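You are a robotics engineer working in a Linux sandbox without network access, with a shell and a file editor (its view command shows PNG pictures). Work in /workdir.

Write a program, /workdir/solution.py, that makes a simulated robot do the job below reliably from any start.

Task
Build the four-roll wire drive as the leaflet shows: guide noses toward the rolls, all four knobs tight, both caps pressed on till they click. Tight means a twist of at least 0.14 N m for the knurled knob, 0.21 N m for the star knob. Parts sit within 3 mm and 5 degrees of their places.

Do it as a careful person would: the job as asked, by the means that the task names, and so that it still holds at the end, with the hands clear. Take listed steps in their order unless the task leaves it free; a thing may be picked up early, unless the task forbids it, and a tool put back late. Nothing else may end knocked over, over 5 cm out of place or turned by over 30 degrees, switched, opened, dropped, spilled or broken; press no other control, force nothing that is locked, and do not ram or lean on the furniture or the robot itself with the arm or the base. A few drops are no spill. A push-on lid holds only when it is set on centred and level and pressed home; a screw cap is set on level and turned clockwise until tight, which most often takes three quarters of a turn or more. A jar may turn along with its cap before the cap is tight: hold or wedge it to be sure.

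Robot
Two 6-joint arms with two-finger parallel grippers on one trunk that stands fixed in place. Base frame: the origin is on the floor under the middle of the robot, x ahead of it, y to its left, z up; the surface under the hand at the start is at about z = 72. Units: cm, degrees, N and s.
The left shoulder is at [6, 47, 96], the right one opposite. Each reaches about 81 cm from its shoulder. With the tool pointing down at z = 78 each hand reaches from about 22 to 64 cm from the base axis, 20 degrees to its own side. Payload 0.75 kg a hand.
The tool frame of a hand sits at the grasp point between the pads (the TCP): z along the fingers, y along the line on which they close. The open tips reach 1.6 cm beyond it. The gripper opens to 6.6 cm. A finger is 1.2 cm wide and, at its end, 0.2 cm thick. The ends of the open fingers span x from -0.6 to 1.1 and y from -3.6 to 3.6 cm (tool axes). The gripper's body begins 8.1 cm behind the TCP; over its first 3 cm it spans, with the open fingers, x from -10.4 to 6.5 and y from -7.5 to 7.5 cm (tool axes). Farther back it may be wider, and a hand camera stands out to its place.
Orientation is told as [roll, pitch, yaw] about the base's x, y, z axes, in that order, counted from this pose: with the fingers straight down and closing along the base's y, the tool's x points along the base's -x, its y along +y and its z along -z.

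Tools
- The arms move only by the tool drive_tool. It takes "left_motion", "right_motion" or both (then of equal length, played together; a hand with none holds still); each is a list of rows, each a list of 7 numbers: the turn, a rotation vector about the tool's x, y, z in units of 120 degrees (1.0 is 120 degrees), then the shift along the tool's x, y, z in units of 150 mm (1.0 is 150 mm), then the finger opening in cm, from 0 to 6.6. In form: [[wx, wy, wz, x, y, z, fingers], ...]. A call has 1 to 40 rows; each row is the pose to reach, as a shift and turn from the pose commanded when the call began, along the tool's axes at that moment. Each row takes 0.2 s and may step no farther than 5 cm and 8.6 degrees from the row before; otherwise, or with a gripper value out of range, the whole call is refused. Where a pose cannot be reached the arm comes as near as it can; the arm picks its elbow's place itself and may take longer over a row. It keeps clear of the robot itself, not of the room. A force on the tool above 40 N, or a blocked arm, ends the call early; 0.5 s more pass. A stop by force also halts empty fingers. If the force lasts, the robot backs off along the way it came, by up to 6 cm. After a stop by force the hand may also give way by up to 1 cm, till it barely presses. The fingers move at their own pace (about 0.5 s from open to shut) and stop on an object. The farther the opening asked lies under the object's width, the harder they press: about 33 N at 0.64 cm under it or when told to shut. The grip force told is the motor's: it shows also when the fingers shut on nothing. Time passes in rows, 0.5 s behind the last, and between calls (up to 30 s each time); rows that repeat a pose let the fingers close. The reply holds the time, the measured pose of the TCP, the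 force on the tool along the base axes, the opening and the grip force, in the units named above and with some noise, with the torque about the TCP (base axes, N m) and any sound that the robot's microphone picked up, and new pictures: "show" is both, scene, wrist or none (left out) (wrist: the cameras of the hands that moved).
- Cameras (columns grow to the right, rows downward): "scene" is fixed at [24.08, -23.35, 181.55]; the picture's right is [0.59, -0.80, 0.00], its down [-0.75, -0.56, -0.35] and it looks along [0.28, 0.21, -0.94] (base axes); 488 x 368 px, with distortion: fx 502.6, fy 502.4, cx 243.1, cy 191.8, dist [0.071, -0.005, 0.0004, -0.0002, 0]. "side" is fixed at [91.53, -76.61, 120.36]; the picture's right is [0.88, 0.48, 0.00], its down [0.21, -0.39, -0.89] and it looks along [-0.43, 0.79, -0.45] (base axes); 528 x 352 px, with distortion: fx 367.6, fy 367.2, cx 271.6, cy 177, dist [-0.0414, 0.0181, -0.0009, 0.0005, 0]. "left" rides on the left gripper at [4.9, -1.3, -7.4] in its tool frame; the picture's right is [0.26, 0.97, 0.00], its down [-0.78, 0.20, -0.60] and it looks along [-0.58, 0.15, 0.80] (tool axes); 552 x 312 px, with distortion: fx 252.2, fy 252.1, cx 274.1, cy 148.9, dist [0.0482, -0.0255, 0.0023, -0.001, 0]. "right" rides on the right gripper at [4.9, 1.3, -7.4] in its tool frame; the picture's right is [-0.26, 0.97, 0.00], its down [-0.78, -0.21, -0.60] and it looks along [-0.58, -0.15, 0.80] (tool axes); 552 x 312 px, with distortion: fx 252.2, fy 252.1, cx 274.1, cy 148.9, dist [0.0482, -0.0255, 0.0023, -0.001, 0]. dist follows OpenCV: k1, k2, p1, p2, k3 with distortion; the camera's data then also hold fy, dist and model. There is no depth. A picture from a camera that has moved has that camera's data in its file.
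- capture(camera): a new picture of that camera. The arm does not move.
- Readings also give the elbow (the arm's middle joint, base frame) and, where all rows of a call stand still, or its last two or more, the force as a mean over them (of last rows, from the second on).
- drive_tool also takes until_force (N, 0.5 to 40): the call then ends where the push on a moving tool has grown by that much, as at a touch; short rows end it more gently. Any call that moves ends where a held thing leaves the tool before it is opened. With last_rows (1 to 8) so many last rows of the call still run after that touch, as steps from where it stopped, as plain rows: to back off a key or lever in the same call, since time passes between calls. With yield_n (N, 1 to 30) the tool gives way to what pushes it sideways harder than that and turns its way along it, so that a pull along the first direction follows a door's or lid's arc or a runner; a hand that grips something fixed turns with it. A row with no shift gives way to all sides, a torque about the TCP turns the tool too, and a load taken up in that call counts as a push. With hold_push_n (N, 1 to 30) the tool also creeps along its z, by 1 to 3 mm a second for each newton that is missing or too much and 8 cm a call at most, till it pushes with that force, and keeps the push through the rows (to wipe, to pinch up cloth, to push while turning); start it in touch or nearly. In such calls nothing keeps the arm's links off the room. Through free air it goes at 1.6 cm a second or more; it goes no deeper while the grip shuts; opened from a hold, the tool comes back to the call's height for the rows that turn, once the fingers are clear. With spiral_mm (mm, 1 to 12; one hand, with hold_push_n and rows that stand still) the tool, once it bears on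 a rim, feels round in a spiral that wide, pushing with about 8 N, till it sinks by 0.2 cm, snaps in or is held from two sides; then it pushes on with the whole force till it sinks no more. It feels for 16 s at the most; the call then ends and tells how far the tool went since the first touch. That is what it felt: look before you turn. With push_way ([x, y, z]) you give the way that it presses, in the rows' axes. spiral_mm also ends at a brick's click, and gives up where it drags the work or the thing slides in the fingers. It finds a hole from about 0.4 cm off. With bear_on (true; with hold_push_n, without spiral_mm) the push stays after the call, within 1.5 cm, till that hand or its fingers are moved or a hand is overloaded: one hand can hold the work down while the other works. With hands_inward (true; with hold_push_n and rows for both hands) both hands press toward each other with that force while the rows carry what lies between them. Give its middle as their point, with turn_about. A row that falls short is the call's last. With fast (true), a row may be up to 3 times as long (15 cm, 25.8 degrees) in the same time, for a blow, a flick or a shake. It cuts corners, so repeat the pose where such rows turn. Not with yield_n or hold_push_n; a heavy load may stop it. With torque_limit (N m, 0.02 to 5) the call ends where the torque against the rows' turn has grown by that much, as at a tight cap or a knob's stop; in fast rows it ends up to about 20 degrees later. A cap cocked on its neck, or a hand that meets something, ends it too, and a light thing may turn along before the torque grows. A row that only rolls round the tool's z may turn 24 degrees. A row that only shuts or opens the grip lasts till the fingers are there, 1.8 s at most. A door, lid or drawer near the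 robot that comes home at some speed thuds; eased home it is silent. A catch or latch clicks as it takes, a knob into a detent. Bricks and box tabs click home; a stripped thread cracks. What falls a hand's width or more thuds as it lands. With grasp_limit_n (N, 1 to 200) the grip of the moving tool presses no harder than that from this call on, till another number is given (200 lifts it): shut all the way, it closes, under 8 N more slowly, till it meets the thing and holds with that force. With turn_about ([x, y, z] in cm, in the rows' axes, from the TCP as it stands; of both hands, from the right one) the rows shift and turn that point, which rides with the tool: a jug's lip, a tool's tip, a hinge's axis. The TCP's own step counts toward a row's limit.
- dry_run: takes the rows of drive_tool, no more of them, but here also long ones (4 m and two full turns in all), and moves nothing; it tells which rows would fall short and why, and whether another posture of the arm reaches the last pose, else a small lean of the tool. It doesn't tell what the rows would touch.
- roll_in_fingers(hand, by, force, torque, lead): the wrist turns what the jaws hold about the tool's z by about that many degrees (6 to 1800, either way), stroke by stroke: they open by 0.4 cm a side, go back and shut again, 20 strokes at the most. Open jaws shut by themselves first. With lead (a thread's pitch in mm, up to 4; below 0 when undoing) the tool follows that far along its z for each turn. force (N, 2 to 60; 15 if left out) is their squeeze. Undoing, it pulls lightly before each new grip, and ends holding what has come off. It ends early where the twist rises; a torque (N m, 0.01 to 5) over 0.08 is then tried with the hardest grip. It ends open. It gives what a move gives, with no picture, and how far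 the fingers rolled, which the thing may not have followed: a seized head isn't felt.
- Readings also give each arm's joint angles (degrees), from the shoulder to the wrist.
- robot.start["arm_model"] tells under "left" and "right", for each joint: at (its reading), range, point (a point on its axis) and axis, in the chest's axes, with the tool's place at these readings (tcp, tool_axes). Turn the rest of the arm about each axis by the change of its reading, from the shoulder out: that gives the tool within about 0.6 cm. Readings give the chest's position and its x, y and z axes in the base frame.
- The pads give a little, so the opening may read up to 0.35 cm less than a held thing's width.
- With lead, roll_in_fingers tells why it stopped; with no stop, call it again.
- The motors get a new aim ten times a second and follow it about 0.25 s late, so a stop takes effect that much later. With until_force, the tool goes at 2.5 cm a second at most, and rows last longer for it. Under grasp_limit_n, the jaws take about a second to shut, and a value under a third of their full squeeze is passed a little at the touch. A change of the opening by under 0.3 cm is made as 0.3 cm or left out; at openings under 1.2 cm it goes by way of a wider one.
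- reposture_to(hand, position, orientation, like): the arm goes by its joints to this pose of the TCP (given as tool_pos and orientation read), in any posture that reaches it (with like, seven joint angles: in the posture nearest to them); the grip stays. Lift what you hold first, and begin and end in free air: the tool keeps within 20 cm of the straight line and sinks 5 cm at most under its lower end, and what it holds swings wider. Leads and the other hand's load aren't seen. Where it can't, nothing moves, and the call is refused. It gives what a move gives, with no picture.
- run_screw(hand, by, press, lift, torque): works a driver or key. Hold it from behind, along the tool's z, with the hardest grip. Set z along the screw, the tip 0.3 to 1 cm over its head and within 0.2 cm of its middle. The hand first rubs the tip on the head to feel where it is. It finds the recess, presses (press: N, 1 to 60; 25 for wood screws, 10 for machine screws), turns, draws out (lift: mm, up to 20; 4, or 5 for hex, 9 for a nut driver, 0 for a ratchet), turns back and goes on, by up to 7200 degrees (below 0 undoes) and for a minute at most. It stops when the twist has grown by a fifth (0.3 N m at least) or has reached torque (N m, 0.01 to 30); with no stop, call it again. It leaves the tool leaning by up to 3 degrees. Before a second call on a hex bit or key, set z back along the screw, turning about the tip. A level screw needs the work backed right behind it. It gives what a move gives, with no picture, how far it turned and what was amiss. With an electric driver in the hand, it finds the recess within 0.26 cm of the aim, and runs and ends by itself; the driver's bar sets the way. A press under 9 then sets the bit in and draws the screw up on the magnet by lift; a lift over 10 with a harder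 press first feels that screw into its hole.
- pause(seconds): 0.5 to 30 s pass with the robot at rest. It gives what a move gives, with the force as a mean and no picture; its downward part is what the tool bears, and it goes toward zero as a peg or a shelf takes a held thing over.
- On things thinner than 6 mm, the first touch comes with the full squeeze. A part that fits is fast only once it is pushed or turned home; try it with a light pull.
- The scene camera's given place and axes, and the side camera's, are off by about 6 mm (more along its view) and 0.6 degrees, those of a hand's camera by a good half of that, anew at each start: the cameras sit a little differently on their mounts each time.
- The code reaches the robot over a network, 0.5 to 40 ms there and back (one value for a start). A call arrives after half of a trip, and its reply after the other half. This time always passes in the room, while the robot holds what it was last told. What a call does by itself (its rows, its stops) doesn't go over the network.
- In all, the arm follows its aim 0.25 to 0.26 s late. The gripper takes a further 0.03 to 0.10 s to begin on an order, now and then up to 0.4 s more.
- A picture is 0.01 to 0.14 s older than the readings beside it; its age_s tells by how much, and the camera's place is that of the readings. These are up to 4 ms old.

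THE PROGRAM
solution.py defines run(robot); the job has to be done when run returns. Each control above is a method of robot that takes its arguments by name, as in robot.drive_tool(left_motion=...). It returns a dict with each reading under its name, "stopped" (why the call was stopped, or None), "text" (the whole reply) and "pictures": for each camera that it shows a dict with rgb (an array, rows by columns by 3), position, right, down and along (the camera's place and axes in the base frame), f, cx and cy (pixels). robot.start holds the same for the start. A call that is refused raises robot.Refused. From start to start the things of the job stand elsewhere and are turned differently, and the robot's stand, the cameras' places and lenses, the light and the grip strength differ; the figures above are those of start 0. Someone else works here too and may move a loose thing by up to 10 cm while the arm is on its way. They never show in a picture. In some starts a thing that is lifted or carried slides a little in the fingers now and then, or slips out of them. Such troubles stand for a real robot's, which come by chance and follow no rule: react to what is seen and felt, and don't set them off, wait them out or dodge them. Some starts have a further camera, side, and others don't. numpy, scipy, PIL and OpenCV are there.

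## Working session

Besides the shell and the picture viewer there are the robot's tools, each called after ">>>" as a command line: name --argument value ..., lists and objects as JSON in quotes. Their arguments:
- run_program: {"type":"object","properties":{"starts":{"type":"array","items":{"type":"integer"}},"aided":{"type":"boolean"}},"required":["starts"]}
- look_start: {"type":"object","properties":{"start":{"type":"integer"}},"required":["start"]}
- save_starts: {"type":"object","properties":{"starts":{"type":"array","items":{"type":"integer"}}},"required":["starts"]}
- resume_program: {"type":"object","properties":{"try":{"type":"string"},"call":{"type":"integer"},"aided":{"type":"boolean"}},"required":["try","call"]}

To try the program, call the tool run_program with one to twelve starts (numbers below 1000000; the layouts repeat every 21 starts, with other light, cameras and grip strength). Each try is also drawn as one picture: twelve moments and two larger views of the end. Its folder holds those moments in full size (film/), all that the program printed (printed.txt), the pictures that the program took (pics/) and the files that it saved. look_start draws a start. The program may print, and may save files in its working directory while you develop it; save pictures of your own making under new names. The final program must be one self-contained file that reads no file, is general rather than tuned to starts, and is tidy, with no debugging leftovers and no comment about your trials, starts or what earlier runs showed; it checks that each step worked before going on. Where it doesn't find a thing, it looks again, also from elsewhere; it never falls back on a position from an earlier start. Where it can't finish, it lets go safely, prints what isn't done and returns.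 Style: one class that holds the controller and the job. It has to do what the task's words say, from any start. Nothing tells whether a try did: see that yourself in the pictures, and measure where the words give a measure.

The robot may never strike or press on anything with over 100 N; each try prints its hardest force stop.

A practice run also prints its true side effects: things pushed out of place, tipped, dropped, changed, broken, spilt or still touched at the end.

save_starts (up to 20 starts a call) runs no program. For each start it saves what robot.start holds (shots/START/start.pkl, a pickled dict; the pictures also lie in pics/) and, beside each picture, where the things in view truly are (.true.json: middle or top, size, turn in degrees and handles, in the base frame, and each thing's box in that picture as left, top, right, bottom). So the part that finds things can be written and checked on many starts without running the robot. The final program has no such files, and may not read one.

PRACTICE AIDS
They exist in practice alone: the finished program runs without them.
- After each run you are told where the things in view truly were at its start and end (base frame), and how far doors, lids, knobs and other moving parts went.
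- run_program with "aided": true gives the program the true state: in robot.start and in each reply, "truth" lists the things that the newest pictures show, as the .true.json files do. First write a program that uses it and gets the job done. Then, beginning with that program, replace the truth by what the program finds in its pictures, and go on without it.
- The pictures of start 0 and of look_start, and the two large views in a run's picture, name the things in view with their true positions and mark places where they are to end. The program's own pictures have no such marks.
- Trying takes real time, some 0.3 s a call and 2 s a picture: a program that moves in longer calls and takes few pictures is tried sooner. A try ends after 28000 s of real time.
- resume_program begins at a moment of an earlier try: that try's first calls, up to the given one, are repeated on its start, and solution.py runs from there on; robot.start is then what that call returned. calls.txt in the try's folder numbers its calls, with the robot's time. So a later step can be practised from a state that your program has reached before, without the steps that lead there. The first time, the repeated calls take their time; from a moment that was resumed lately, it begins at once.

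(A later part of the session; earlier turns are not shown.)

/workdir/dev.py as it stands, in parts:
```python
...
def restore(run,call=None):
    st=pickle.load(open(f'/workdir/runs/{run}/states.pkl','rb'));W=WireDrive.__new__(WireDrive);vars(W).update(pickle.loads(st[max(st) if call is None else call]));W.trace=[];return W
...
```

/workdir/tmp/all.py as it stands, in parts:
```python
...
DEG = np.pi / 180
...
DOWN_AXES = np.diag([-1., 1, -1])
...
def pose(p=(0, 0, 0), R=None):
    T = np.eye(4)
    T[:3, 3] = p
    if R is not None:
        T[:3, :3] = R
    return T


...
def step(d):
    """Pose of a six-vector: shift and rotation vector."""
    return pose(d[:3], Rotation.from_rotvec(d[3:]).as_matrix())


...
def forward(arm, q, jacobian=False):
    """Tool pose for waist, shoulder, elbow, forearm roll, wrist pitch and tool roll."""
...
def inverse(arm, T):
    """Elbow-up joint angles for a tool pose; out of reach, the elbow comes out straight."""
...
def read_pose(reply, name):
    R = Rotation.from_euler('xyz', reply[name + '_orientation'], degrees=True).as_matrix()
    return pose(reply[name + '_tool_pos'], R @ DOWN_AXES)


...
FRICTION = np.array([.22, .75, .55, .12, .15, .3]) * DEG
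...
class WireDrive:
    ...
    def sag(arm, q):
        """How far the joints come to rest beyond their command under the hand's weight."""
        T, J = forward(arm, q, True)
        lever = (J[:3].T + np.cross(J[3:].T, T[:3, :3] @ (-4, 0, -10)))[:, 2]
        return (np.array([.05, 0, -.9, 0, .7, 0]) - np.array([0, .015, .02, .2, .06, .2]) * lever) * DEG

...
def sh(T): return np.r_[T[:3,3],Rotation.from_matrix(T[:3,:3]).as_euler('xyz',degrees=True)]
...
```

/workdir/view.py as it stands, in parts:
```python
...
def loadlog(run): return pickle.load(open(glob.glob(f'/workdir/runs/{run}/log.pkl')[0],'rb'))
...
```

```bash
cd /workdir && cat src/f_plan.py src/g_job.py
```

```text
    # ------------------------------------------------------------ choosing grasps

    def obstacles(self, subject=None):
        things = [(self.plate, PLATE_BLOCKS)] + [(p.T, KINDS[p.kind].blocks) for p in self.parts if p is not subject]
        if self.leaflet is not None:
            things.append((self.leaflet, [(1, 0, 1, 21.3, 0, 0, 31)]))
        return [(inv(T), blocks) for T, blocks in things]

    @staticmethod
    def clearance(arm, tools, opening, obstacles):
        """Room around the hand at each tool pose. What lies right under the fingertips counts less."""
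        points, margins = hand_points(opening, arm.side)
        X = np.array([apply(T, points) for T in tools]) + .4 * UP
        room = X[..., 2] - TABLE
        for frame, blocks in obstacles:
            Y = apply(frame, X)
            for block in blocks:
                near = distance(Y[:, 0], block) < 16
                room[near] = np.minimum(room[near], distance(Y[near], block))
        return (room - margins).min(1)

    def rate(self, arm, tools, opening, obstacles):
        """Merit of tool poses: 1 with ample room and reach, below 0 where there is none."""
        joints = [joints_for(arm, T) for T in tools]
        reach = np.array([min(reach_margin(q), reach_margin(joints_for(arm, lifted(T, 5))))
                          for q, T in zip(joints, tools)])
        merit = np.minimum((reach - 2) / 5, 1)
        good = np.flatnonzero(merit > -.5)
        if len(good):
            room = self.clearance(arm, [tools[i] for i in good], opening, obstacles)
            merit[good] = np.minimum(merit[good], (room + .1) / .55)
        return merit - .04 * np.abs(np.array(joints)[:, 3])

    def stances(self, arm, name, T, tilt, spare, obstacles, skews=(0,)):
        """For each way to hold a part that stands at T: the best merit, the tool pose and the grip's width."""
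        period, best = round(KINDS[name].period / DEG) or 10, {}
        T = T if KINDS[name].period else flat(*T[:3, 3])
        for skew in skews:
            frame = T @ flat(0, 0, 0, skew * DEG)
            holds = [(heading % period, *grasp(name, heading * DEG, tilt))
                     for heading in range(0, 360, 90 if name in GUIDES else 10)
                     if abs(wrap(heading * DEG + yaw_of(frame) - self.bearing(arm, T[:3, 3]))) < 105 * DEG]
            for width in {hold[2] for hold in holds}:
                ways, tools = zip(*[(way, frame @ hold) for way, hold, its_width in holds if its_width == width])
                merits = self.rate(arm, tools, width + spare + .04 * abs(skew), obstacles)
                for way, tool, merit in zip(ways, tools, merits - .2 * (width != KINDS[name].width) - .015 * abs(skew)):
                    if merit > best.get(way, (-9,))[0]:
                        best[way] = merit, tool, width, skew
        return best

    def plan_move(self, part, goal):
        """The best arm and grasp for one pick and place. On the way to the table a guide may be taken askew."""
        obstacles, best, name = self.obstacles(part), SimpleNamespace(merit=-9), part.kind
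        skews = (0, -12, 12, -24, 24) if name in GUIDES and goal[2, 3] < TABLE + 1 else (0,)
        for arm in self.arms:
            for tilt in np.arange(0, 55, 6) * DEG:
                puts = self.stances(arm, name, goal, tilt, .5, obstacles)
                if max([put[0] for put in puts.values()], default=-9) + .1 <= max(best.merit, -.5):
                    continue
                picks = self.stances(arm, name, part.T, tilt, .8, obstacles, skews)
                for way in picks.keys() & puts.keys():
                    merits = picks[way][0], puts[way][0]
                    merit = min(merits) + .1 * max(merits) - .25 * abs(tilt - 12 * DEG)
                    if merit > best.merit:
                        _, tool, width, skew = picks[way]
                        best = SimpleNamespace(merit=merit, part=part, arm=arm, tilt=tilt, goal=goal, pick=tool,
                                               put=puts[way][1], width=width, skew=skew * DEG)
        return best

    def free_spots(self, part):
        """Places on the table between the robot and the plate with room for a part and the fingers."""
        spots = np.array([(x, y, TABLE) for x in np.arange(31, 46, 2.) for y in np.arange(-20, 21, 2.)])
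        room = np.min([distance(apply(frame, spots + .1 * UP), block)
                       for frame, blocks in self.obstacles(part) for block in blocks], 0)
        return spots[room > (9 if part.kind == 'arm' else 5)]

    def plan_relay(self, part, goal):
        """First leg of a move in two legs, by way of a free place on the table."""
        home, spots, options = part.T, self.free_spots(part), []
        turns = range(-180, 180, 30) if KINDS[part.kind].period > 2 else (0, 20, 40) if KINDS[part.kind].period else (0,)
        for y in (0, -8, 8):
            spot = spots[np.linalg.norm(spots[:, :2] - (38, y), axis=1).argmin()]
            for turn in turns:
                part.T = flat(*spot, turn * DEG)
                options.append((self.plan_move(part, goal).merit, part.T))
        part.T, best = home, SimpleNamespace(merit=-9)
        for onward, T in sorted(options, key=lambda option: -option[0]):
            if onward > best.merit + .05:
                plan = self.plan_move(part, T)
                plan.merit = min(plan.merit, onward)
                best = max(best, plan, key=lambda p: p.merit)
        return best

    # ------------------------------------------------------------ picking up

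    def find_part(self, part, view, reach, turns=(0,)):
        """Fit a part near where it is thought to stand."""
        view, model = self.among(view, part), part_model(part.kind)
        guesses = [part.T @ flat(0, 0, 0, turn * DEG) for turn in turns]
        fits = []
        for T in search_pose(view, model, guesses, reach)[:3]:
            prior = flat(*T[:2, 3], part.T[2, 3], yaw_of(T))
            fits.append(fit_pose([view], model, T, spread((1, 1, .2), (.4, .4, 8)), (5, 3, 2), prior))
        return best_fit(fits)

    def overlook(self, arm, part, heading):
        """The steepest pose from which the hand's camera sees a part from near by."""
        middle, obstacles = apply(part.T, (0, 0, 1)), self.obstacles()
        poses = [self.viewpoint(arm, middle, heading, tilt * DEG, distance)
                 for tilt in range(-6, 49, 6) for distance in (16, 19)]
        merits = self.rate(arm, poses, 6.6, obstacles)
        return poses[np.argmax(np.minimum(merits, .6))]

    def pick(self, part, plan):
        arm, shape = plan.arm, KINDS[part.kind]
        self.make_room(arm)
        start = part.T[:3, 3].copy()
        hold, opening = inv(part.T) @ plan.pick, plan.width + 1.4 + 2.2 * abs(plan.skew)
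        self.travel(arm, self.overlook(arm, part, yaw_of(plan.pick @ pose(R=DOWN_AXES))), grips=6.6, show='wrist')
        first = self.look(arm, self.reply['pictures'][arm.name])
        fit = self.find_part(part, first, 40, range(-30, 31, 6) if shape.period or part.kind == 'star' else (0,))
        say('first', round(fit.share, 2), fit.count, sh(inv(part.T) @ fit.T))
        if fit.share < .6:
            return False
        self.settle_part(part, fit.T)
        if not shape.period:
            hold = inv(part.T) @ pose(part.T[:3, 3] - start) @ plan.pick
        self.glide(arm, lifted(part.T @ hold, shape.height - shape.low + .6), 2, grips=opening, show='wrist')
        second = self.look(arm, self.reply['pictures'][arm.name])
        fit = fit_pose([self.among(view, part) for view in (first, second)], part_model(part.kind), part.T,
                       spread((1, 1, .3), (.4, .4, 8)), (6, 4, 3, 2))
        say('second', round(fit.share, 2), fit.count, sh(inv(part.T) @ fit.T))
        if fit.share < .6:
            return False
        self.settle_part(part, fit.T)
        if not shape.period:
            hold = inv(part.T) @ pose(part.T[:3, 3] - start) @ plan.pick
        goal = part.T @ hold
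        miss = self.hover(arm, lifted(goal, shape.height - shape.low + .4), inv(hold)[:3, 3], .12, 2)
        self.glide(arm, goal, .5)
        say('hover miss', miss, 'down miss', self.tool(arm)[:3, 3] - goal[:3, 3])
        self.fingers(arm, 0)
        say('width', arm.width, self.reply[arm.name + '_finger_force'], self.tool(arm)[:3, 3] - goal[:3, 3])
        if not -.45 < arm.width - plan.width < .25 + 2.2 * abs(plan.skew):
            self.fingers(arm, opening)
            return False
        arm.part, arm.held = part, inv(self.tool(arm)) @ part.T
        arm.held[1, 3] = inv(hold)[1, 3]
        return True

    @staticmethod
    def settle_part(part, T):
        part.T = flat(*T[:3, 3], yaw_of(T))

    # ------------------------------------------------------------ lining up

    def side_view(self, worker, point):
        """Pose from which the free hand's camera best sees the held part across the working camera's view."""
        arm, tool, part = self.other(worker), self.tool(worker), worker.part
        own = (tool @ worker.mount)[:2, 3] - point[:2]
        busy = np.vstack([apply(lifted(tool, dz), hand_points(worker.width, worker.side)[0]) for dz in (0, -3)])
        solids = self.finger_solids(tool, worker.width) + self.solids(part)
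        poses = [self.viewpoint(arm, point, self.bearing(arm, point) + turn * DEG, tilt * DEG, distance)
                 for turn in range(-45, 46, 15) for tilt in (32, 42) for distance in (20, 23, 26, 30)]
        best = None, 0
        for T, merit in zip(poses, self.rate(arm, poses, 6.6, self.obstacles())):
            if merit > .4 and cdist(apply(T, hand_points(6.6, arm.side)[0]), busy).min() > 3.5:
                eye = (T @ arm.mount)[:3, 3]
                way = eye - point
                across = abs(own[0] * way[1] - own[1] * way[0]) / np.linalg.norm(own) / np.linalg.norm(way)
                E, own_solids = part_edges(part.kind, apply(inv(part.T), eye))
                E = E[~hidden(E[:, :3], apply(inv(part.T), eye), own_solids)]
                worth = across * (~hidden(apply(part.T, E[:, :3]), eye, solids)).sum() ** .5 / np.linalg.norm(way)
                if worth > best[1]:
                    best = T, worth
        return best[0]

    def anchor(self, view):
        """Correct a view's pose by the plate in it."""
        fit = fit_pose([self.among(view)], plate_model, self.plate, spread(.1, .2), (4, 3, 2))
        say('plate', view.arm.name, round(fit.share, 2), fit.count, sh(inv(self.plate) @ fit.T))
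        if fit.share > .6:
            view.T = self.plate @ inv(fit.T) @ view.T
        return view

    def both_views(self, arm):
        """Pictures of both hands' cameras, with the free hand brought to the side."""
        other = self.other(arm)
        if other.parked:
            self.travel(other, self.side_view(arm, apply(arm.part.T, (0, 0, 0))), grips=6.6, rest=1, show='wrist')
            views = [self.look(other, self.reply['pictures'][other.name]), self.look(arm)]
        else:
            views = [self.look(other), self.look(arm)]
        return [self.anchor(view) for view in views]

    def measure_hold(self, arm, views):
        part, tool = arm.part, views[1].tool
        guess = views[1].T @ inv(arm.mount) @ arm.held
        views = [self.among(view, part) for view in views]
        fit = fit_pose(views, part_model(part.kind), guess, spread(.3, (2, 2, 4)), (7, 5, 3, 2))
        say('hold', round(fit.share, 2), fit.count, sh(inv(guess) @ fit.T), sh(inv(tool) @ fit.T)[:3])
        arm.held, part.T = inv(tool) @ fit.T, fit.T
        return fit.share > .6

    # ------------------------------------------------------------ setting down

    def push_down(self, arm, force, **options):
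        way = forward(arm, arm.command)[:3, :3].T @ -UP
        self.send(arm, [arm.command] * 2, hold_push_n=force, push_way=way.tolist(), **options)

    def lower(self, arm, seat, depth=0.):
        """Lower the held part toward its seat in short steps until it is there or stops; its height is returned."""
        goal = seat @ inv(arm.held)
        while True:
            before = arm.part.T[2, 3] - seat[2, 3]
            heights = np.linspace(before, max(before - .6, depth - .35), 4)[1:]
            self.follow(arm, [joints_for(arm, lifted(goal, height)) for height in heights])
            height = arm.part.T[2, 3] - seat[2, 3]
            say('  h %.2f' % heights[-1], sh(inv(seat) @ arm.part.T), self.reply[arm.name + '_force'])
            if height < depth + .1 or before - height < .12:
                return height

    def let_go(self, arm):
        """Take the load off the arm, open a little and rise."""
        part, arm.part, arm.way = arm.part, None, np.zeros(6)
        self.send(arm, [self.aim(arm, arm.q, 0)] * 4, [0, 0] + [arm.width + .85] * 2)
        self.glide(arm, lifted(self.tool(arm), KINDS[part.kind].height + 1.5))

    def put_down(self, arm, T):
        part = arm.part
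        self.travel(arm, lifted(T @ inv(arm.held), .9))
        self.lower(arm, T, -.5)
        self.let_go(arm)
        self.settle_part(part, flat(*part.T[:2, 3], T[2, 3], yaw_of(part.T)))
```

```bash
cd /workdir && cat src/x_dev.py exp.py mk.py vw.py dev.py; diff exp.py exp2.py
```

```text
import pickle, base64, zlib
np.set_printoptions(precision=2,suppress=True,linewidth=220,floatmode='fixed')
def say(*a): print('   [%d]'%(len(TAP.log)-1) if 'TAP' in globals() else '',*a)
KIND={'motor pinion':'pinion','inlet wire guide':'inlet','middle wire guide':'middle','outlet wire guide':'outlet','drive gear':'gear','drive roll':'drive','pressure arm':'arm','pressure roll':'press','knurled knob':'knurl','star knob':'star','axle cap':'cap'}
def truepose(t):
    k=KIND[t['name']];T=flat(*t['centre'][:2],t['foot_top_z'][0],(t['yaw']+90)*DEG)
    return T@pose({'inlet':(0,.65,0),'outlet':(0,-.65,0),'arm':(-3.45,0,0)}.get(k,(0,0,0)))
def sh(T): return np.r_[T[:3,3],Rotation.from_matrix(T[:3,:3]).as_euler('xyz',degrees=True)]
class Tap:
    def __init__(s,robot): s._r=robot;s.start=robot.start;s.Refused=robot.Refused;s.log=[('old',{},{},None)]*globals().get('CALL0',0)+[('start',{},robot.start,None)];s.W=None;s.truth={};s.states={}
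    def __getattr__(s,name):
        f=getattr(s._r,name)
        def call(**k):
            W=s.W
            s.states.setdefault(len(s.log)-1,s.state())
            o=f(**k)
            s.log.append((name,k,o,dict(cal=W.calibration.copy(),parts=[(p.kind,p.T.copy()) for p in W.parts],held=[a.part and (a.part.kind,a.held.copy()) for a in W.arms],cmd=[a.command.copy() for a in W.arms],way=[a.way.copy() for a in W.arms],note=getattr(W,'stage',''))))
            if o.get('stopped') or 'out of reach' in o.get('text','') : print('  [%d] stopped:'%(len(s.log)-1),o.get('stopped'),[l for l in o['text'].split('\n') if 'reach' in l])
            return o
        return call
    def state(s): return pickle.dumps({k:v for k,v in vars(s.W).items() if k not in ('robot','reply','trace')})
    def mark(s,label=''):
        s.states[len(s.log)-1]=s.state();print('== mark',len(s.log)-1,label,'t',s.W.reply['time'])
    def save(s): pickle.dump(s.log,open('log.pkl','wb'));pickle.dump(s.states,open('states.pkl','wb'))
def begin(robot,state=None):
    R=globals()['TAP']=Tap(robot)
    if state is None: W=WireDrive(R)
    else:
        W=WireDrive.__new__(WireDrive);vars(W).update(pickle.loads(zlib.decompress(base64.b64decode(state))));W.robot=R;W.reply=robot.start;W.trace=[]
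    R.W=W;return R,W
def run(robot):
    R,W=begin(robot,globals().get('STATE'))
    try: experiment(R,W)
    except Exception:
        import traceback;print(traceback.format_exc())
    R.mark('end');R.save()
def parts_from_truth(W,truth):
    d=W.plate@inv(flat(54,5.5 if W.plate[1,3]>0 else -4.5,77.42))
    for t in truth:
        if t['name'] in KIND and t['foot_top_z'][0]<72.3:
            T=d@truepose(t);k=KIND[t['name']];old=[p for p in W.parts if p.kind==k and not p.placed]
            near=[p for p in old if np.linalg.norm(p.T[:2,3]-T[:2,3])<2]
            if near: continue
            if len([p for p in W.parts if p.kind==k])<sum(n==k for n,_ in STEPS): W.parts.append(SimpleNamespace(kind=k,T=T,placed=False))
            elif old: min(old,key=lambda p:np.linalg.norm(p.T[:2,3]-T[:2,3])).T=T;print('moved',k)
def setup(R,W):
    for a in W.arms: W.park(a)
    W.plate_guess=W.guess_plate();W.set_calibration(W.calibration)
    for a in W.arms: W.make_room(a);print(W.calibrate_arm(a))
    print(sh(W.plate));
    parts_from_truth(W,R.start['truth'])
def tr(W,name):
    return [(t['centre'],t['yaw'],t['tilt']) for t in W.reply.get('truth',[]) if KIND.get(t['name'])==name]
def fetch(R,W,p,m):
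    W.stage='pick '+p.kind
    if W.pick(p,m): return True
    print('pick failed');W.park(m.arm);parts_from_truth(W,R.capture(camera='scene')['truth'])
def seat_for(a,m,goal):
    want=m.put@a.held;per=KINDS[a.part.kind].period
    yaw=yaw_of(inv(goal)@want);yaw=yaw-wrap(yaw,per) if per else yaw
    return goal@flat(0,0,0,yaw)
def bring(R,W,name,slot):
    goal=W.plate@pose(slot)
    for attempt in range(5):
        ps=[p for p in W.parts if p.kind==name and not p.placed]
        if not ps:
            parts_from_truth(W,R.capture(camera='scene')['truth']+R.capture(camera='right')['truth']);continue
        m,p=max([(W.plan_move(p,goal),p) for p in ps],key=lambda e:e[0].merit)
        if m.merit<.3:
            r,rp=max([(W.plan_relay(p,goal),p) for p in ps],key=lambda e:e[0].merit)
            if r.merit>m.merit+.15:
                print('--- relay',name,r.arm.name,'merit %.2f'%r.merit,m.merit,'tilt',r.tilt/DEG,sh(r.goal))
                if fetch(R,W,rp,r): W.stage='relay';W.put_down(r.arm,seat_for(r.arm,r,r.goal))
                continue
        if m.merit<-.3: print('---',name,'no plan',m.merit);return None
        a=m.arm
        print('---',name,a.name,'merit %.2f'%m.merit,'tilt',m.tilt/DEG)
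        if fetch(R,W,p,m): break
    else: return None
    seat=seat_for(a,m,goal);W.stage='over '+name
    W.travel(a,lifted(seat@inv(a.held),KINDS[name].entry+1.))
    if not W.measure_hold(a,W.both_views(a)) and a.width<.5: raise RuntimeError('lost')
    return a,p,seat
def insert(R,W,a,p,seat,depth=0):
    W.stage='insert';e=KINDS[p.kind].entry
    print('hover',W.hover(a,lifted(seat@inv(a.held),e+.3),a.held[:3,3],.04))
    h=W.lower(a,seat,depth)
    for k in range(2):
        if h<depth+.15: break
        t=W.reply['time'];W.push_down(a,6,spiral_mm=3);h=p.T[2,3]-seat[2,3]
        print('  spiral',sh(inv(seat)@p.T),W.reply['time']-t,[l for l in W.reply['text'].split('\n') if 'spiral' in l or 'felt' in l or 'touch' in l])
    return h<depth+.15
def release(R,W,a,p,seat):
    W.stage='release';W.let_go(a);p.T=seat;p.placed=True
    v=W.anchor(W.look(W.other(a)))
    f=W.find_part(p,v,10);print('after',f and (round(f.share,2),sh(inv(seat)@f.T)),tr(W,p.kind))
def strokes(R,W,a,p,seat,n,half):
    W.stage='turn';axis=seat[:3,3];w=KINDS[p.kind].width;T0=W.tool(a);z0=p.T[2,3]
    def at(ang,dz=0): return joints_for(a,pose(axis+UP*dz)@flat(0,0,0,ang*DEG)@pose(-axis)@T0)
    cur=0
    for k in range(n):
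        W.follow(a,[at(x,-.1) for x in cur+(-half-cur)*ease(8)]);e=[0,0,0]
        print('stroke',k,sh(inv(seat)@p.T),W.reply[a.name+'_torque'],W.reply[a.name+'_force'],a.width,tr(W,p.kind),[l for l in W.reply['text'].split('\n') if 'sound' in l.lower() or 'hear' in l])
        W.fingers(a,w+.8);W.follow(a,[at(x) for x in -half+2*half*ease(8)]);cur=half;W.fingers(a,0)
def do(R,W,name,slot):
    o=bring(R,W,name,slot)
    if o is None: return True
    a,p,seat=o;W.job=o;R.mark('over '+name)
    if name in('knurl','star'):
        insert(R,W,a,p,seat,.4);R.mark('on thread');strokes(R,W,a,p,seat,12,25);R.mark('turned')
    elif not insert(R,W,a,p,seat): R.mark('stuck '+name);W.both_views(a);return False
    release(R,W,a,p,seat);R.mark('done '+name);return True
import sys,glob,pickle,base64,zlib
# mk.py experiment.py [run call]
s=''.join(open(f).read() for f in sorted(glob.glob('src/[a-x]_*.py')))+'\n'+open(sys.argv[1]).read()
if len(sys.argv)>2:
    st=pickle.load(open(f'runs/{sys.argv[2]}/states.pkl','rb'));s+='\nSTATE=%r\n'%base64.b64encode(zlib.compress(st[int(sys.argv[3])])).decode()+'CALL0=%s\n'%sys.argv[-1]
open('solution.py','w').write(s);compile(s,'solution.py','exec')
import sys
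from dev import *
# vw.py run calls... : wrist pictures with the models as the program believed them
def state_at(run,i):
    st=pickle.load(open(f'runs/{run}/states.pkl','rb'));ks=[k for k in st if k>=i] or [max(st)];return restore(run,min(ks))
if __name__=='__main__':
    run=sys.argv[1];L=loadlog(run);ims=[];lab=[];plain='-p' in sys.argv;A=[a for a in sys.argv[2:] if a[0]!='-']
    calls=[i for a in A for i in (range(int(a.split(':')[0]),min(len(L),int(a.split(':')[1])+1)) if ':' in a else [int(a)])]
    calls=[i for i in calls if any(k in (L[i][2].get('pictures') or {}) for k in('left','right'))]
    for i in calls:
        W=state_at(run,i);W.set_calibration(L[i][3]['cal']);v=getview(W,L,i);j=min(i+1,len(L)-1)
        items=[] if plain else [(part_model(k),T,(0,255,255)) for k,T in L[j][3]['parts']]+[(plate_model,W.plate,(0,255,0))]
        if L[j][3].get('held') and not plain: k,H=L[j][3]['held'][v.arm.side<0] or (None,None);items+=[(part_model(k),v.tool@H,(255,0,255))] if k else []
        z=3 if '-z' in sys.argv else 2
        ims.append(draw(v,items,z,(apply(v.tool,(0,0,1.5)),240)) if '-f' not in sys.argv else draw(v,items,1.15));lab.append(f"{i} {L[i][3]['note']}")
    grid(ims,4 if '-f' not in sys.argv else 3,labels=lab)
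import glob
open('/workdir/tmp/all.py','w').write(''.join(open(f).read() for f in sorted(glob.glob('/workdir/src/[a-x]_*.py'))))
exec(compile(open('/workdir/tmp/all.py').read(),'/workdir/tmp/all.py','exec'))
from view import *
def restore(run,call=None):
    st=pickle.load(open(f'/workdir/runs/{run}/states.pkl','rb'));W=WireDrive.__new__(WireDrive);vars(W).update(pickle.loads(st[max(st) if call is None else call]));W.trace=[];return W
def getview(W,L,i,name=None):
    o=L[i][2];name=name or [k for k in o['pictures'] if k in('left','right')][0];a=getattr(W,name)
    j=i
    while name+'_width' not in L[j][2]: j-=1
    a.width=L[j][2][name+'_width'];a.part=None;return W.look(a,o['pictures'][name])
def draw(v,items,s=3,crop=None):
    im=cv2.resize(v.rgb.astype(np.uint8),None,fx=s,fy=s,interpolation=cv2.INTER_CUBIC)
    for model,T,col in items:
        E=visible_edges(v,model,T)
        if not len(E): continue
        u,t,n=edge_pixels(v,E,T)
        for a,b in zip(u,t):
            a=(a+.5)*s-.5;cv2.line(im,tuple(((a-b*2)*16).astype(int).tolist()),tuple(((a+b*2)*16).astype(int).tolist()),col,1,cv2.LINE_AA,4)
    if crop is not None:
        c=(project(v,crop[0])*s).astype(int);r=crop[1];im=np.pad(im,((r,r),(r,r),(0,0)));c=np.clip(c,0,v.size*s).astype(int);im=im[c[1]:c[1]+2*r,c[0]:c[0]+2*r]
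    return np.ascontiguousarray(im[::-1,::-1])
def grid(ims,cols,out='/workdir/tmp/a.png',labels=None):
    ims=[im.copy() for im in ims]
    for i,im in enumerate(ims):
        if labels: cv2.putText(im,str(labels[i]),(5,20),0,.6,(255,255,0),2)
    while len(ims)%cols: ims.append(ims[0]*0)
    cv2.imwrite(out,np.vstack([np.hstack(ims[i:i+cols]) for i in range(0,len(ims),cols)])[...,::-1])
76a77,80
> def experiment(R,W):
>     setup(R,W)
>     for name,slot in STEPS[:9]:
>         if not do(R,W,name,slot): break
```

```bash
cd /workdir; cat view.py; ls runs runs/015 | head -50; cat start0/pics/000_scene.true.json 2>/dev/null | head -50
```

```text
import sys,cv2,numpy as np,pickle,glob
def loadlog(run): return pickle.load(open(glob.glob(f'/workdir/runs/{run}/log.pkl')[0],'rb'))
def tile(ims,out,cols=3,scale=None,labels=None,flip=True):
    L=[]; scale=scale or 3.45/cols
    for i,im in enumerate(ims):
        if flip and im.shape[1]==552: im=im[::-1,::-1]
        H,W=int(312*scale),int(552*scale)
        s=min(W/im.shape[1],H/im.shape[0]); im=cv2.resize(im[...,::-1],None,fx=s,fy=s,interpolation=cv2.INTER_CUBIC)
        c=np.zeros((H,W,3),np.uint8); c[:im.shape[0],:im.shape[1]]=im[:H,:W]
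        if labels: cv2.putText(c,str(labels[i]),(5,20),0,.6,(0,255,255),2)
        L.append(c)
    while len(L)%cols: L.append(L[0]*0)
    cv2.imwrite(out,np.vstack([np.hstack(L[i:i+cols]) for i in range(0,len(L),cols)]))
runs:
003_start12
004_start0
005_start0
005_start12
006_start12
007_start1
008_start1
009_start1
010_start1
011_start1
012_start1
013_start1
014_start1
015_start19
015_start2
015_start3ls: cannot access 'runs/015': No such file or directory
```

View /workdir/start0/pics/000_side.png

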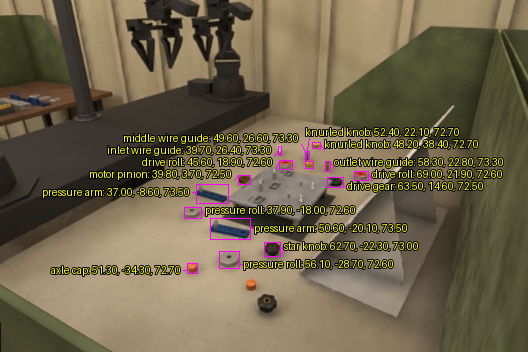

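View /workdir/start0/pics/000_scene.png

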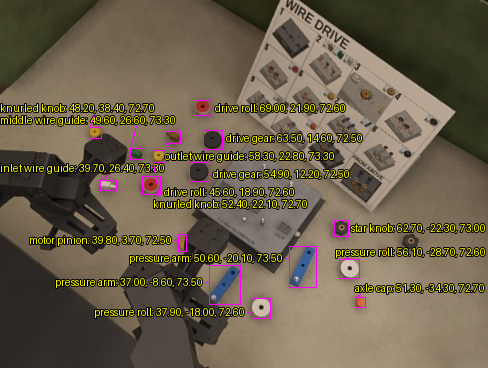

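```bash
cd /workdir && cat runs/015_start2/printed.txt | cut -c1-220 | tail -90; python - <<'E'
from dev import *
L=loadlog('015_start2')
for i,l in enumerate(L):
    if 'spiral_mm' in l[1]: print(i,l[2]['text'][:1500]);break
E
```

```text
   [4] plate left (np.float64(0.86), 211)
   [5] plate left (np.float64(0.79), 250)
   [6] plate left (np.float64(0.85), 218)
   [7] plate left (np.float64(0.83), 235)
   [8] plate left (np.float64(0.83), 233)
   [9] plate left (np.float64(0.91), 187)
True
   [11] plate right (np.float64(0.92), 195)
   [12] plate right (np.float64(0.84), 241)
   [13] plate right (np.float64(0.81), 224)
   [14] plate right (np.float64(0.87), 222)
   [15] plate right (np.float64(0.87), 235)
   [16] plate right (np.float64(0.9), 182)
True
[54.19 -4.96 77.42  0.00  0.00 -0.20]
--- inlet left merit 0.95 tilt 36.0
   [18] first 0.92 48 [ 0.13 -0.12 -0.22  0.30 -0.15 -0.25]
   [19] second 0.62 116 [-0.09  0.17  0.26 -0.07  0.58  0.20]
   [22] hover miss [-0.04  0.09  0.12] down miss [-0.11 -0.00 -0.16]
   [23] width 1.09 33.6 [-0.14 -0.05 -0.18]
   [26] plate right 0.83 125 [-0.02 -0.02  0.02 -0.13 -0.03  0.11]
   [26] plate left 0.92 50 [-0.01 -0.02  0.06 -0.08 -0.07 -0.07]
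   [26] hold 0.82 52 [ 0.06 -0.11 -0.04  2.31 -0.34  1.54] [1.22 0.06 2.40]
== mark 26 over inlet t 91.7
hover [-0.37  0.09 -0.13]
   [31]   h 0.07 [-0.06 -0.18  0.57 -1.03  0.30  0.11] [-4.6, 3.9, 5.4]
  [32] stopped: stopped in row 2 (left hand): it sank and bears again, or is held from two sides; the commanded pose is now the measured one []
  spiral [ 0.11  0.03  0.13 -1.91 -0.97  1.80] 17.0 ['the left tool went since the first touch: [0.07, 0.27, -0.47]']
   [35] plate right 0.89 112 [ 0.01 -0.00  0.00 -0.09 -0.09  0.09]
after (np.float64(0.75), array([-0.58, -0.17,  0.15, -0.10, -0.12,  0.87])) [([54.0, 2.8, 78.8], -90.0, 0)]
== mark 35 done inlet t 123.7
--- relay middle left merit 1.00 -2.7011583508679324 tilt 12.0 [  37.00   -2.00   72.00    0.00    0.00 -120.00]
   [37] first 0.83 40 [ 0.18  0.07 -0.04  0.23  0.08  1.92]
   [38] second 0.71 80 [ 0.01 -0.04 -0.10  0.44  0.03  1.10]
   [41] hover miss [ 0.30 -0.02  0.21] down miss [0.10 0.10 0.05]
   [42] width 1.09 33.0 [ 0.05  0.07 -0.03]
   [44]   h -0.37 [ 0.20  0.11 -0.17 -0.49 -0.81 -0.91] [-3.2, 3.0, 5.7]
   [45]   h -0.77 [ 0.13 -0.06 -0.17 -0.88 -0.60 -0.83] [-3.1, 3.5, 10.0]
--- middle right merit 1.00 tilt 29.999999999999996
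   [49] first 0.83 40 [-0.02 -0.06  0.07  0.11  0.00 -3.04]
   [50] second 0.66 85 [-0.01 -0.04  0.08  0.05 -0.16  1.06]
   [53] hover miss [-0.24  0.07  0.06] down miss [-0.23  0.25 -0.10]
   [54] width 1.09 33.7 [-0.24  0.26 -0.11]
   [57] plate left 0.83 152 [ 0.02  0.05  0.03 -0.26 -0.11  0.13]
   [57] plate right 0.85 86 [ 0.03  0.03  0.02 -0.20 -0.11 -0.02]
   [57] hold 0.59 58 [ 0.04  0.06 -0.23 -1.67 -1.49  0.29] [ 1.63 -0.01  2.41]
== mark 57 over middle t 195.7
hover [-0.15  0.00 -0.22]
   [62]   h -0.02 [ 0.18  0.09  0.54  0.88  0.16 -0.52] [-1.4, -2.8, 6.4]
  [63] stopped: stopped in row 2 (right hand): it sank and bears again, or is held from two sides; the commanded pose is now the measured one []
  spiral [ 0.03 -0.05  0.08  0.92  0.58  0.16] 10.400000000000006 ['the right tool went since the first touch: [-0.09, -0.15, -0.5]']
   [66] plate left 0.86 153 [-0.01  0.05  0.04 -0.28 -0.06  0.16]
after (np.float64(0.71), array([ -1.57,   0.39,   0.09,   0.00,  -0.05, -10.74])) [([54.0, -4.5, 78.8], -90.0, 0)]
== mark 66 done middle t 220.6
--- relay outlet left merit 1.09 -2.424379755073476 tilt 12.0 [ 37.00  -2.00  72.00   0.00   0.00 -30.00]
   [68] first 0.57 52 [ 0.16 -0.10 -0.31  0.05 -0.00  1.54]
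pick failed
--- relay outlet left merit 1.09 -2.424379755073476 tilt 12.0 [ 37.00  -2.00  72.00   0.00   0.00 -30.00]
   [71] first 0.61 52 [ 0.13  0.04 -0.02  0.20  0.15  2.42]
   [72] second 0.7 104 [ 0.00 -0.07 -0.09  0.54  0.19 -0.09]
   [74] hover miss [ 0.07 -0.05  0.16] down miss [-0.04  0.06 -0.00]
   [75] width 1.09 33.2 [-0.01  0.02 -0.04]
   [77]   h -0.22 [-0.47  0.00 -0.18  0.25  0.36 -0.26] [-4.4, 6.4, 6.8]
   [78]   h -0.78 [-0.26 -0.08 -0.17 -0.05  0.06 -0.31] [-5.5, 6.1, 11.5]
--- outlet right merit 1.09 tilt 12.0
   [82] first 0.88 48 [-0.65  0.05  0.11  0.23  0.30  0.57]
   [83] second 0.61 92 [-0.01  0.01  0.01  0.12 -0.04  0.23]
   [86] hover miss [-0.14 -0.30 -0.22] down miss [-0.19 -0.45 -0.30]
   [87] width 1.09 32.9 [-0.15 -0.42 -0.31]
   [90] plate left 0.82 158 [-0.01  0.06 -0.02 -0.24  0.07  0.03]
   [90] plate right 0.92 24 [ 0.02  0.03  0.02 -0.06  0.06 -0.09]
   [90] hold 0.78 63 [ 0.04  0.07 -0.24  0.06  1.11 -2.98] [ 0.18 -0.03  2.70]
== mark 90 over outlet t 300.7
hover [0.02 0.03 0.02]
   [93]   h 0.22 [ 0.01 -0.01  0.42  0.26  0.17 -0.10] [-2.9, -4.6, 3.4]
   [94]   h -0.18 [ 0.02 -0.01  0.41  0.26  0.17 -0.10] [-3.4, -3.4, 8.2]
  spiral [-0.71 -0.32  0.60  1.71 -1.06 -0.05] 13.5 ['the right tool went since the first touch: [-0.76, -0.4, 0.19]']
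  spiral [-0.41 -0.11  0.62  2.11 -1.04  0.54] 16.69999999999999 ['the right tool went since the first touch: [0.28, 0.23, 0.01]']
== mark 96 stuck outlet t 338.3
   [98] plate left 0.85 141 [-0.02  0.04 -0.04 -0.25  0.12  0.07]
   [98] plate right 0.96 26 [-0.01  0.02  0.01 -0.05  0.04 -0.09]
== mark 98 end t 338.3
32 time: 120.2
left_tool_pos: [53.66, 4.03, 79.75]
left_orientation: [0.8, -38.3, -93.4]
left_force: [-2.8, 1.7, 1.8]
left_mean force: [0.37, 0.7, 7.1]
left_torque: [-0.05, -0.02, 0.02]
left_width: 1.09
left_finger_force: 33.1
left_joint angles: [32.5, 59.8, 0.0, 50.8, 40.6, 55.3, -80.3]
left_elbow: [30.4, 31.51, 106.0]
right_tool_pos: [42.56, 0.26, 81.81]
right_orientation: [2.4, -40.8, 14.5]
right_force: [1.1, 0.2, 0.1]
right_mean force: [-0.23, -0.64, 0.97]
right_torque: [-0.03, 0.0, 0.04]
right_width: 6.6
right_finger_force: 0.1
right_joint angles: [60.8, 42.9, 0.0, 81.7, -51.6, 34.4, 83.7]
right_elbow: [18.1, -25.38, 113.9]
left joints allow a turn about the tool's z of: [90.0, -250.0]
the left tool went since the first touch: [0.07, 0.27, -0.47]
chest position: [0.01, 0.0, 96.0]
chest axes: [[1.0, 0.0, 0.0], [0.0, 1.0, 0.0], [0.0, 0.0, 1.0]]
stopped in row 2 (left hand): it sank and bears again, or is held from two sides; the commanded pose is now the measured one
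```

```bash
cd /workdir && python - <<'E'
from dev import *
for run in ('015_start2','014_start1'):
    L=loadlog(run);W=restore(run)
    for i,l in enumerate(L):
        if l[0]!='drive_tool': continue
        n='left' if 'left_motion' in l[1] else 'right';a=getattr(W,n);k=int(n=='right')
        q=inverse(a,read_pose(l[2],n));c=l[3]['cmd'][k];w=l[3]['way'][k]
        # cmd saved before update; use the next entry
        if i+1<len(L):
            c=L[i+1][3]['cmd'][k];w=l[3]['way'][k]
            if 15<i<70: print(i,n,l[3]['note'][:12].ljust(12),len(l[1][n+'_motion']),(q-(c+W.sag(a,q)-FRICTION*w))/DEG,w.astype(int),'STOP' if l[2]['stopped'] else '')
    break
E
```

```text
16 right              18 [ 0.17 -0.04  0.53 -0.30  0.01  0.02] [ 1  1 -1 -1  1  1] 
17 right pick inlet   21 [ 0.48 -0.92  0.65  0.21 -0.03  0.22] [-1 -1  1  1  1 -1] 
18 left pick inlet   22 [-0.38 -0.45  2.24 -0.77 -1.33 -0.02] [-1  1  1  1 -1 -1] 
19 left pick inlet   13 [-0.49 -0.13  1.66 -1.03 -0.87 -0.37] [ 1  1  1 -1 -1  1] 
20 left pick inlet   10 [-0.54 -0.06  1.10 -1.30 -0.40 -0.11] [-1  1 -1 -1 -1  1] 
21 left pick inlet   10 [-0.43 -0.39  1.31 -1.14 -0.66 -0.73] [-1  1 -1 -1 -1  1] 
22 left pick inlet   7 [-0.48 -0.18  1.44 -1.79 -0.77  0.39] [-1  1 -1 -1 -1  1] 
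23 left pick inlet   2 [-0.47 -0.08  1.21 -1.42 -0.38  0.58] [-1  1 -1 -1 -1  1] 
24 left over inlet   21 [-0.35 -0.44  2.33 -1.74 -1.12  0.12] [-1  1  1 -1 -1  1] 
25 right over inlet   25 [ 0.22 -0.46  1.32  0.25 -0.84 -0.48] [ 1  1  1 -1 -1  1] 
27 left insert       10 [-0.35 -0.50  2.15 -1.82 -0.92 -0.01] [-1  1  1 -1 -1  1] 
28 left insert       10 [-0.43 -0.77  2.42 -1.97 -1.27  0.10] [-1  1  1 -1 -1  1] 
29 left insert       10 [-0.30 -0.64  2.11 -1.94 -1.62 -0.01] [-1  1  1 -1 -1  1] 
30 left insert       11 [-0.17 -0.72  2.11 -2.41 -0.90  0.10] [-1  1  1 -1 -1  1] 
31 left insert       3 [-0.11 -1.17  1.93 -2.76 -1.10  0.54] [-1  1 -1 -1 -1  1] 
32 left insert       2 [-0.22  0.75 -0.55 -0.12 -0.15  0.30] [-1  1 -1 -1 -1  1] STOP
33 left release      4 [-0.23 -0.60  1.24 -0.56 -0.44  0.16] [0 0 0 0 0 0] 
34 left release      7 [-0.26  0.31  0.28 -0.27 -0.32  0.19] [ 0 -1 -1  1  1 -1] 
36 right pick middle  26 [-0.38 -0.97  0.65  0.54 -0.12 -0.83] [-1 -1  1  1  1 -1] 
37 left pick middle  18 [-0.01  0.20  0.21  0.86 -0.41 -0.04] [ 1  1  1  1 -1 -1] 
38 left pick middle  6 [ 0.01  0.08  0.22  0.63 -0.24 -0.11] [ 1  1  1 -1 -1  1] 
39 left pick middle  10 [ 0.05 -0.04  0.58  0.44 -0.10 -0.27] [-1  1  1 -1 -1  1] 
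40 left pick middle  10 [ 0.20 -0.07 -0.08  0.20 -0.11  0.16] [-1  1 -1 -1 -1  1] 
41 left pick middle  7 [ 0.19 -0.24  0.70  0.47 -0.59  0.20] [-1  1  1 -1 -1  1] 
42 left pick middle  2 [ 0.14 -0.13  0.67  0.47 -0.57  0.26] [-1  1  1 -1 -1  1] 
43 left relay        40 [-0.28 -0.11  1.74  1.80 -1.17  0.03] [-1  1  1  1 -1 -1] 
44 left relay        3 [-0.19 -0.79  1.42  1.58 -1.31  0.18] [ 1  1 -1 -1 -1 -1] 
45 left relay        3 [-0.17 -1.18  1.41  1.63 -1.36  0.10] [ 1  1 -1 -1 -1 -1] 
46 left relay        4 [-0.09 -0.12  1.36  1.69 -1.20  0.16] [0 0 0 0 0 0] 
47 left relay        7 [ 0.04 -0.09  1.58  1.72 -1.57  0.24] [ 0 -1 -1 -1  1  1] 
48 left pick middle  28 [ 0.22 -0.94  0.53  1.19 -0.72  0.65] [ 1 -1  1 -1  1  1] 
49 right pick middle  37 [-0.09 -0.27  1.04  1.28 -0.38 -0.35] [ 1  1  1 -1 -1  1] 
50 right pick middle  11 [ 0.25 -0.89  1.97  2.24 -0.96 -0.47] [-1  1 -1  1  1 -1] 
51 right pick middle  10 [ 0.36 -0.68  1.39  2.12 -0.68 -0.16] [-1  1 -1  1 -1 -1] 
52 right pick middle  10 [ 0.25 -0.95  2.12  2.39 -0.89 -0.34] [-1  1 -1  1 -1 -1] 
53 right pick middle  7 [ 0.03 -0.39  1.25  2.18 -0.60 -0.05] [ 1  1 -1 -1 -1 -1] 
54 right pick middle  2 [ 0.04 -0.38  1.25  2.18 -0.62 -0.04] [ 1  1 -1 -1 -1 -1] 
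55 right over middle  25 [ 0.07 -0.64  1.82  1.85 -1.02 -0.04] [-1  1  1  1 -1 -1] 
56 left over middle  26 [-0.11  0.01  1.67  2.65 -0.80 -0.67] [-1  1  1  1 -1 -1] 
58 right insert       10 [ 0.15 -0.63  2.07  2.12 -0.80 -0.10] [-1  1  1  1 -1 -1] 
59 right insert       10 [ 0.18 -0.73  2.24  2.36 -1.26 -0.25] [-1  1  1  1 -1 -1] 
60 right insert       10 [ 0.25 -0.68  1.86  2.05 -0.76 -0.08] [-1  1  1  1 -1 -1] 
61 right insert       10 [ 0.02 -0.44  1.69  2.49 -0.77 -0.44] [-1  1  1  1 -1 -1] 
62 right insert       3 [-0.21 -0.92  1.47  2.34 -0.79 -0.23] [ 1  1  1  1 -1 -1] 
63 right insert       2 [ 0.22  0.75  0.55  0.12 -0.15 -0.30] [ 1  1  1  1 -1 -1] STOP
64 right release      4 [ 0.18 -0.40  0.74 -0.01 -0.34 -0.18] [0 0 0 0 0 0] 
65 right release      7 [ 0.05  0.81 -0.85 -0.15  0.42  0.31] [ 0 -1 -1 -1  1  1] 
67 right pick outlet  24 [ 0.38 -1.04  0.67 -1.32 -0.71  0.03] [-1 -1  1 -1  1  1] 
68 left pick outlet  32 [-0.00 -0.19  0.20  0.79 -0.45  0.07] [ 1  1  1  1 -1 -1] 
69 left pick outlet  22 [-0.16 -1.08  0.29  1.15 -0.79  0.01] [ 1 -1  1 -1 -1 -1] 
```

```bash
cd /workdir && cat > t40.py <<'E'
from dev import *
# command model: rigid offset per segment + gravity + friction
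data=[];segs=[]
for run in ('015_start2','015_start3','015_start19','014_start1','013_start1','012_start1'):
    L=loadlog(run);W=restore(run)
    first=[i for i,l in enumerate(L) if l[0]=='start'][0]
    if first>0: continue
    for n in ('left','right'):
        a=getattr(W,n);T=read_pose(L[0][2],n);segs.append((run,n,0,T,a));rel=np.eye(4);qprev=inverse(a,T)
        for i,l in enumerate(L):
            if l[0]!='drive_tool' or n+'_motion' not in l[1]: continue
            rows=l[1][n+'_motion'];o=l[2];Tm=read_pose(o,n)
            if 'now the measured' in o['text'] or 'hold_push_n' in l[1] or 'out of reach' in o['text']:
                segs.append((run,n,i,Tm,a));rel=np.eye(4);continue
            rs=[rel@step(np.r_[np.array(r[3:6])*15,np.array(r[:3])*120*DEG]) for r in rows];rel=rs[-1]
            q=inverse(a,Tm)
            if len(rows)>=6 and l[3]['note'] not in('release',): data.append((len(segs)-1,rel,q,l[3]['way'][int(n=='right')],a,i,np.abs(q-qprev)))
            qprev=q
print(len(data),len(segs))
def feats(a,q,way):
    T,J=forward(a,q,True)
    l1=(J[:3].T+np.cross(J[3:].T,T[:3,:3]@(0,0,-10)))[:,2];l2=np.cross(J[3:].T,T[:3,:3]@(-4,0,0))[:,2]
    return np.c_[np.ones(6),l1,l2,-way,[0,np.cos(q[1]),0,0,0,0],[0,np.cos(q[1]+q[2]),np.cos(q[1]+q[2]),0,0,0]]
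F=np.array([feats(d[4],d[2],d[3]) for d in data]);wt=np.array([np.where(d[6]>1.5*DEG,1,.4) for d in data])
def resid(x,mode):
    P=x[:36].reshape(6,6);G=x[36:].reshape(-1,6)*(mode>0)
    r=[(d[2]-inverse(d[4],segs[d[0]][3]@step(G[d[0]]*np.r_[1,1,1,DEG,DEG,DEG])@d[1]))/DEG for d in data]
    return np.array(r)-(F*P).sum(2)
for mode in (0,1):
    x=least_squares(lambda x:np.r_[(resid(x,mode)*wt).ravel(),x*.03],np.zeros(36+6*len(segs)),loss='soft_l1',f_scale=.4,max_nfev=6).x
    r=resid(x,mode);print(mode,r.std(0),np.median(np.abs(r),0)*1.5);print(np.array2string(x[:36].reshape(6,6),precision=3))
for k,s in enumerate(segs):
    G=x[36:].reshape(-1,6)[k];C=s[3]@step(G*np.r_[1,1,1,DEG,DEG,DEG]);a=s[4]
    print(s[:3],sum(d[0]==k for d in data),G,(inverse(a,s[3])-inverse(a,C))/DEG,W.sag(a,inverse(a,s[3]))/DEG, sh(C@pose(R=DOWN_AXES)) if s[2]==0 else '')
E
time python t40.py
```

```text
276 21
0 [0.21 0.53 0.71 0.52 0.50 0.51] [0.15 0.53 0.72 0.56 0.48 0.40]
[[-0.051 -0.000  0.000  0.282  0.000  0.000]
 [-0.787 -0.061  0.114  0.805 -0.273 -1.868]
 [-1.295  0.060 -0.173 -0.062 -0.000  2.658]
 [-0.230 -0.021 -0.020  0.005 -0.000 -0.000]
 [ 0.289 -0.108  0.196  0.116 -0.000  0.000]
 [-0.008  0.000  0.869  0.261  0.000  0.000]]
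1 [0.15 0.21 0.29 0.20 0.24 0.28] [0.12 0.18 0.23 0.14 0.21 0.25]
[[ 0.031  0.000  0.000  0.282  0.000 -0.000]
 [ 0.223 -0.007 -0.025  0.732  1.022 -0.420]
 [-0.233 -0.002 -0.014  0.284  0.000  0.639]
 [-0.032 -0.040 -0.000  0.121 -0.000  0.000]
 [-0.033 -0.067  0.022  0.097 -0.000 -0.000]
 [ 0.068 -0.000  0.272  0.270  0.000 -0.000]]
('015_start2', 'left', 0) 18 [ 0.05 -0.02 -0.66  0.84 -0.73 -0.04] [ 0.09  0.63  0.45 -0.02  0.03  0.12] [ 0.05  0.62 -0.26 -0.61  0.84  0.01] [ 30.89  17.24 109.28   0.16  -0.03  -0.17]
('015_start2', 'left', 32) 19 [-1.37  0.55 -1.15 -1.42 -1.07  0.66] [0.05 1.30 0.43 0.19 0.29 0.20] [ 0.05  0.92 -0.25  1.51  0.80  0.01] 
('015_start2', 'right', 0) 20 [-0.04 -0.08 -0.73 -0.98 -0.70  0.09] [ 0.14  0.79  0.29 -0.08  0.12  0.04] [ 0.05  0.66 -0.26  0.62  0.84 -0.01] [ 32.19 -14.80 107.10  -0.02   0.10   0.21]
('015_start2', 'right', 63) 9 [-1.22 -0.24 -1.10  1.23 -1.22 -0.55] [-0.09  1.41 -0.13 -0.31  0.60  0.01] [ 0.05  0.94 -0.23 -1.43  0.87  0.05] 
('015_start2', 'right', 95) 0 [-0.00  0.00  0.00  0.00  0.00 -0.00] [0.00 0.00 0.00 0.00 0.00 0.00] [ 0.05  0.88 -0.27 -0.97  0.88 -0.03] 
('015_start2', 'right', 96) 0 [ 0.00 -0.00 -0.00  0.00 -0.00 -0.00] [0.00 0.00 0.00 0.00 0.00 0.00] [ 0.05  0.88 -0.27 -0.99  0.88 -0.03] 
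('015_start3', 'left', 0) 33 [-0.12 -0.15 -0.73  0.63 -0.74  0.05] [ 0.05  0.50  0.71 -0.01 -0.24  0.00] [ 0.05  0.66 -0.26 -0.52  0.87  0.01] [36.65 20.19 99.39  0.17  0.16 -0.05]
('015_start3', 'left', 53) 95 [-1.14  0.25 -1.41 -1.35 -1.19  0.57] [0.13 1.44 0.23 0.12 0.29 0.12] [ 0.05  0.94 -0.23  1.29  0.89 -0.04] 
('015_start3', 'right', 0) 10 [ 0.01 -0.01 -1.10 -1.06 -0.86  0.00] [-0.04  0.93  0.54  0.10 -0.11 -0.03] [ 0.05  0.80 -0.26  0.65  0.82 -0.02] [ 34.78  -5.32 102.55  -0.04  -0.06   0.40]
('015_start19', 'left', 0) 18 [-0.05 -0.14 -0.77  0.79 -0.70 -0.05] [ 0.08  0.57  0.65 -0.05 -0.17  0.14] [ 0.05  0.68 -0.26 -0.62  0.84  0.01] [ 32.77  13.38 100.86   0.21   0.10  -0.16]
('015_start19', 'left', 32) 0 [ 0.00  0.00 -0.00 -0.00 -0.00  0.00] [0.00 0.00 0.00 0.00 0.00 0.00] [ 0.05  0.94 -0.24  1.58  0.81 -0.05] 
('015_start19', 'left', 33) 0 [ 0.00 -0.00  0.00  0.00 -0.00 -0.00] [0.00 0.00 0.00 0.00 0.00 0.00] [ 0.05  0.93 -0.24  1.59  0.79 -0.04] 
('015_start19', 'right', 0) 9 [-0.06  0.03 -0.86 -0.91 -0.65 -0.07] [ 0.05  0.73  0.51 -0.03 -0.12  0.12] [ 0.05  0.74 -0.26  0.64  0.83 -0.01] [ 34.06  -9.29 101.07  -0.09   0.05   0.48]
('012_start1', 'left', 0) 10 [-0.14 -0.17 -0.48  0.31 -0.35 -0.08] [ 0.21  0.23  0.77  0.29 -0.61  0.17] [ 0.05  0.38 -0.27 -0.19  0.91  0.04] [ 25.67  39.25  96.36   2.49   2.04 -14.83]
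('012_start1', 'left', 17) 11 [-1.21  0.32 -0.91 -0.96 -0.65  0.72] [ 0.12  1.34 -0.02  0.09  0.16  0.12] [ 0.05  0.92 -0.26  1.62  0.74  0.01] 
('012_start1', 'left', 56) 0 [-0.00 -0.00 -0.00 -0.00 -0.00  0.00] [0.00 0.00 0.00 0.00 0.00 0.00] [ 0.05  0.97 -0.20  0.99  1.00  0.01] 
('012_start1', 'left', 57) 9 [-0.77  0.21 -1.25 -1.12 -1.26  0.56] [ 0.01  1.87 -1.25  0.15  1.08 -0.45] [ 0.05  0.96 -0.21  1.01  0.98 -0.02] 
('012_start1', 'left', 73) 0 [ 0.00 -0.00 -0.00  0.00 -0.00  0.00] [0.00 0.00 0.00 0.00 0.00 0.00] [ 0.05  0.99 -0.15  0.53  1.19  0.06] 
('012_start1', 'left', 74) 0 [-0.00 -0.00  0.00 -0.00  0.00  0.00] [0.00 0.00 0.00 0.00 0.00 0.00] [ 0.05  0.98 -0.16  0.51  1.15  0.07] 
('012_start1', 'left', 75) 0 [-0.00 -0.00  0.00 -0.00  0.00 -0.00] [0.00 0.00 0.00 0.00 0.00 0.00] [ 0.05  0.97 -0.18  0.50  1.06  0.07] 
('012_start1', 'right', 0) 15 [-0.47  0.45 -1.11 -0.78 -1.28  0.54] [-0.38  0.85  0.49  0.37  0.05 -0.77] [ 0.05  0.89 -0.22  0.91  0.96 -0.03] [ 47.44  -4.89  86.96  -1.06 -18.30   7.37]
real	0m26.426s
user	0m27.639s
sys	0m0.059s
```

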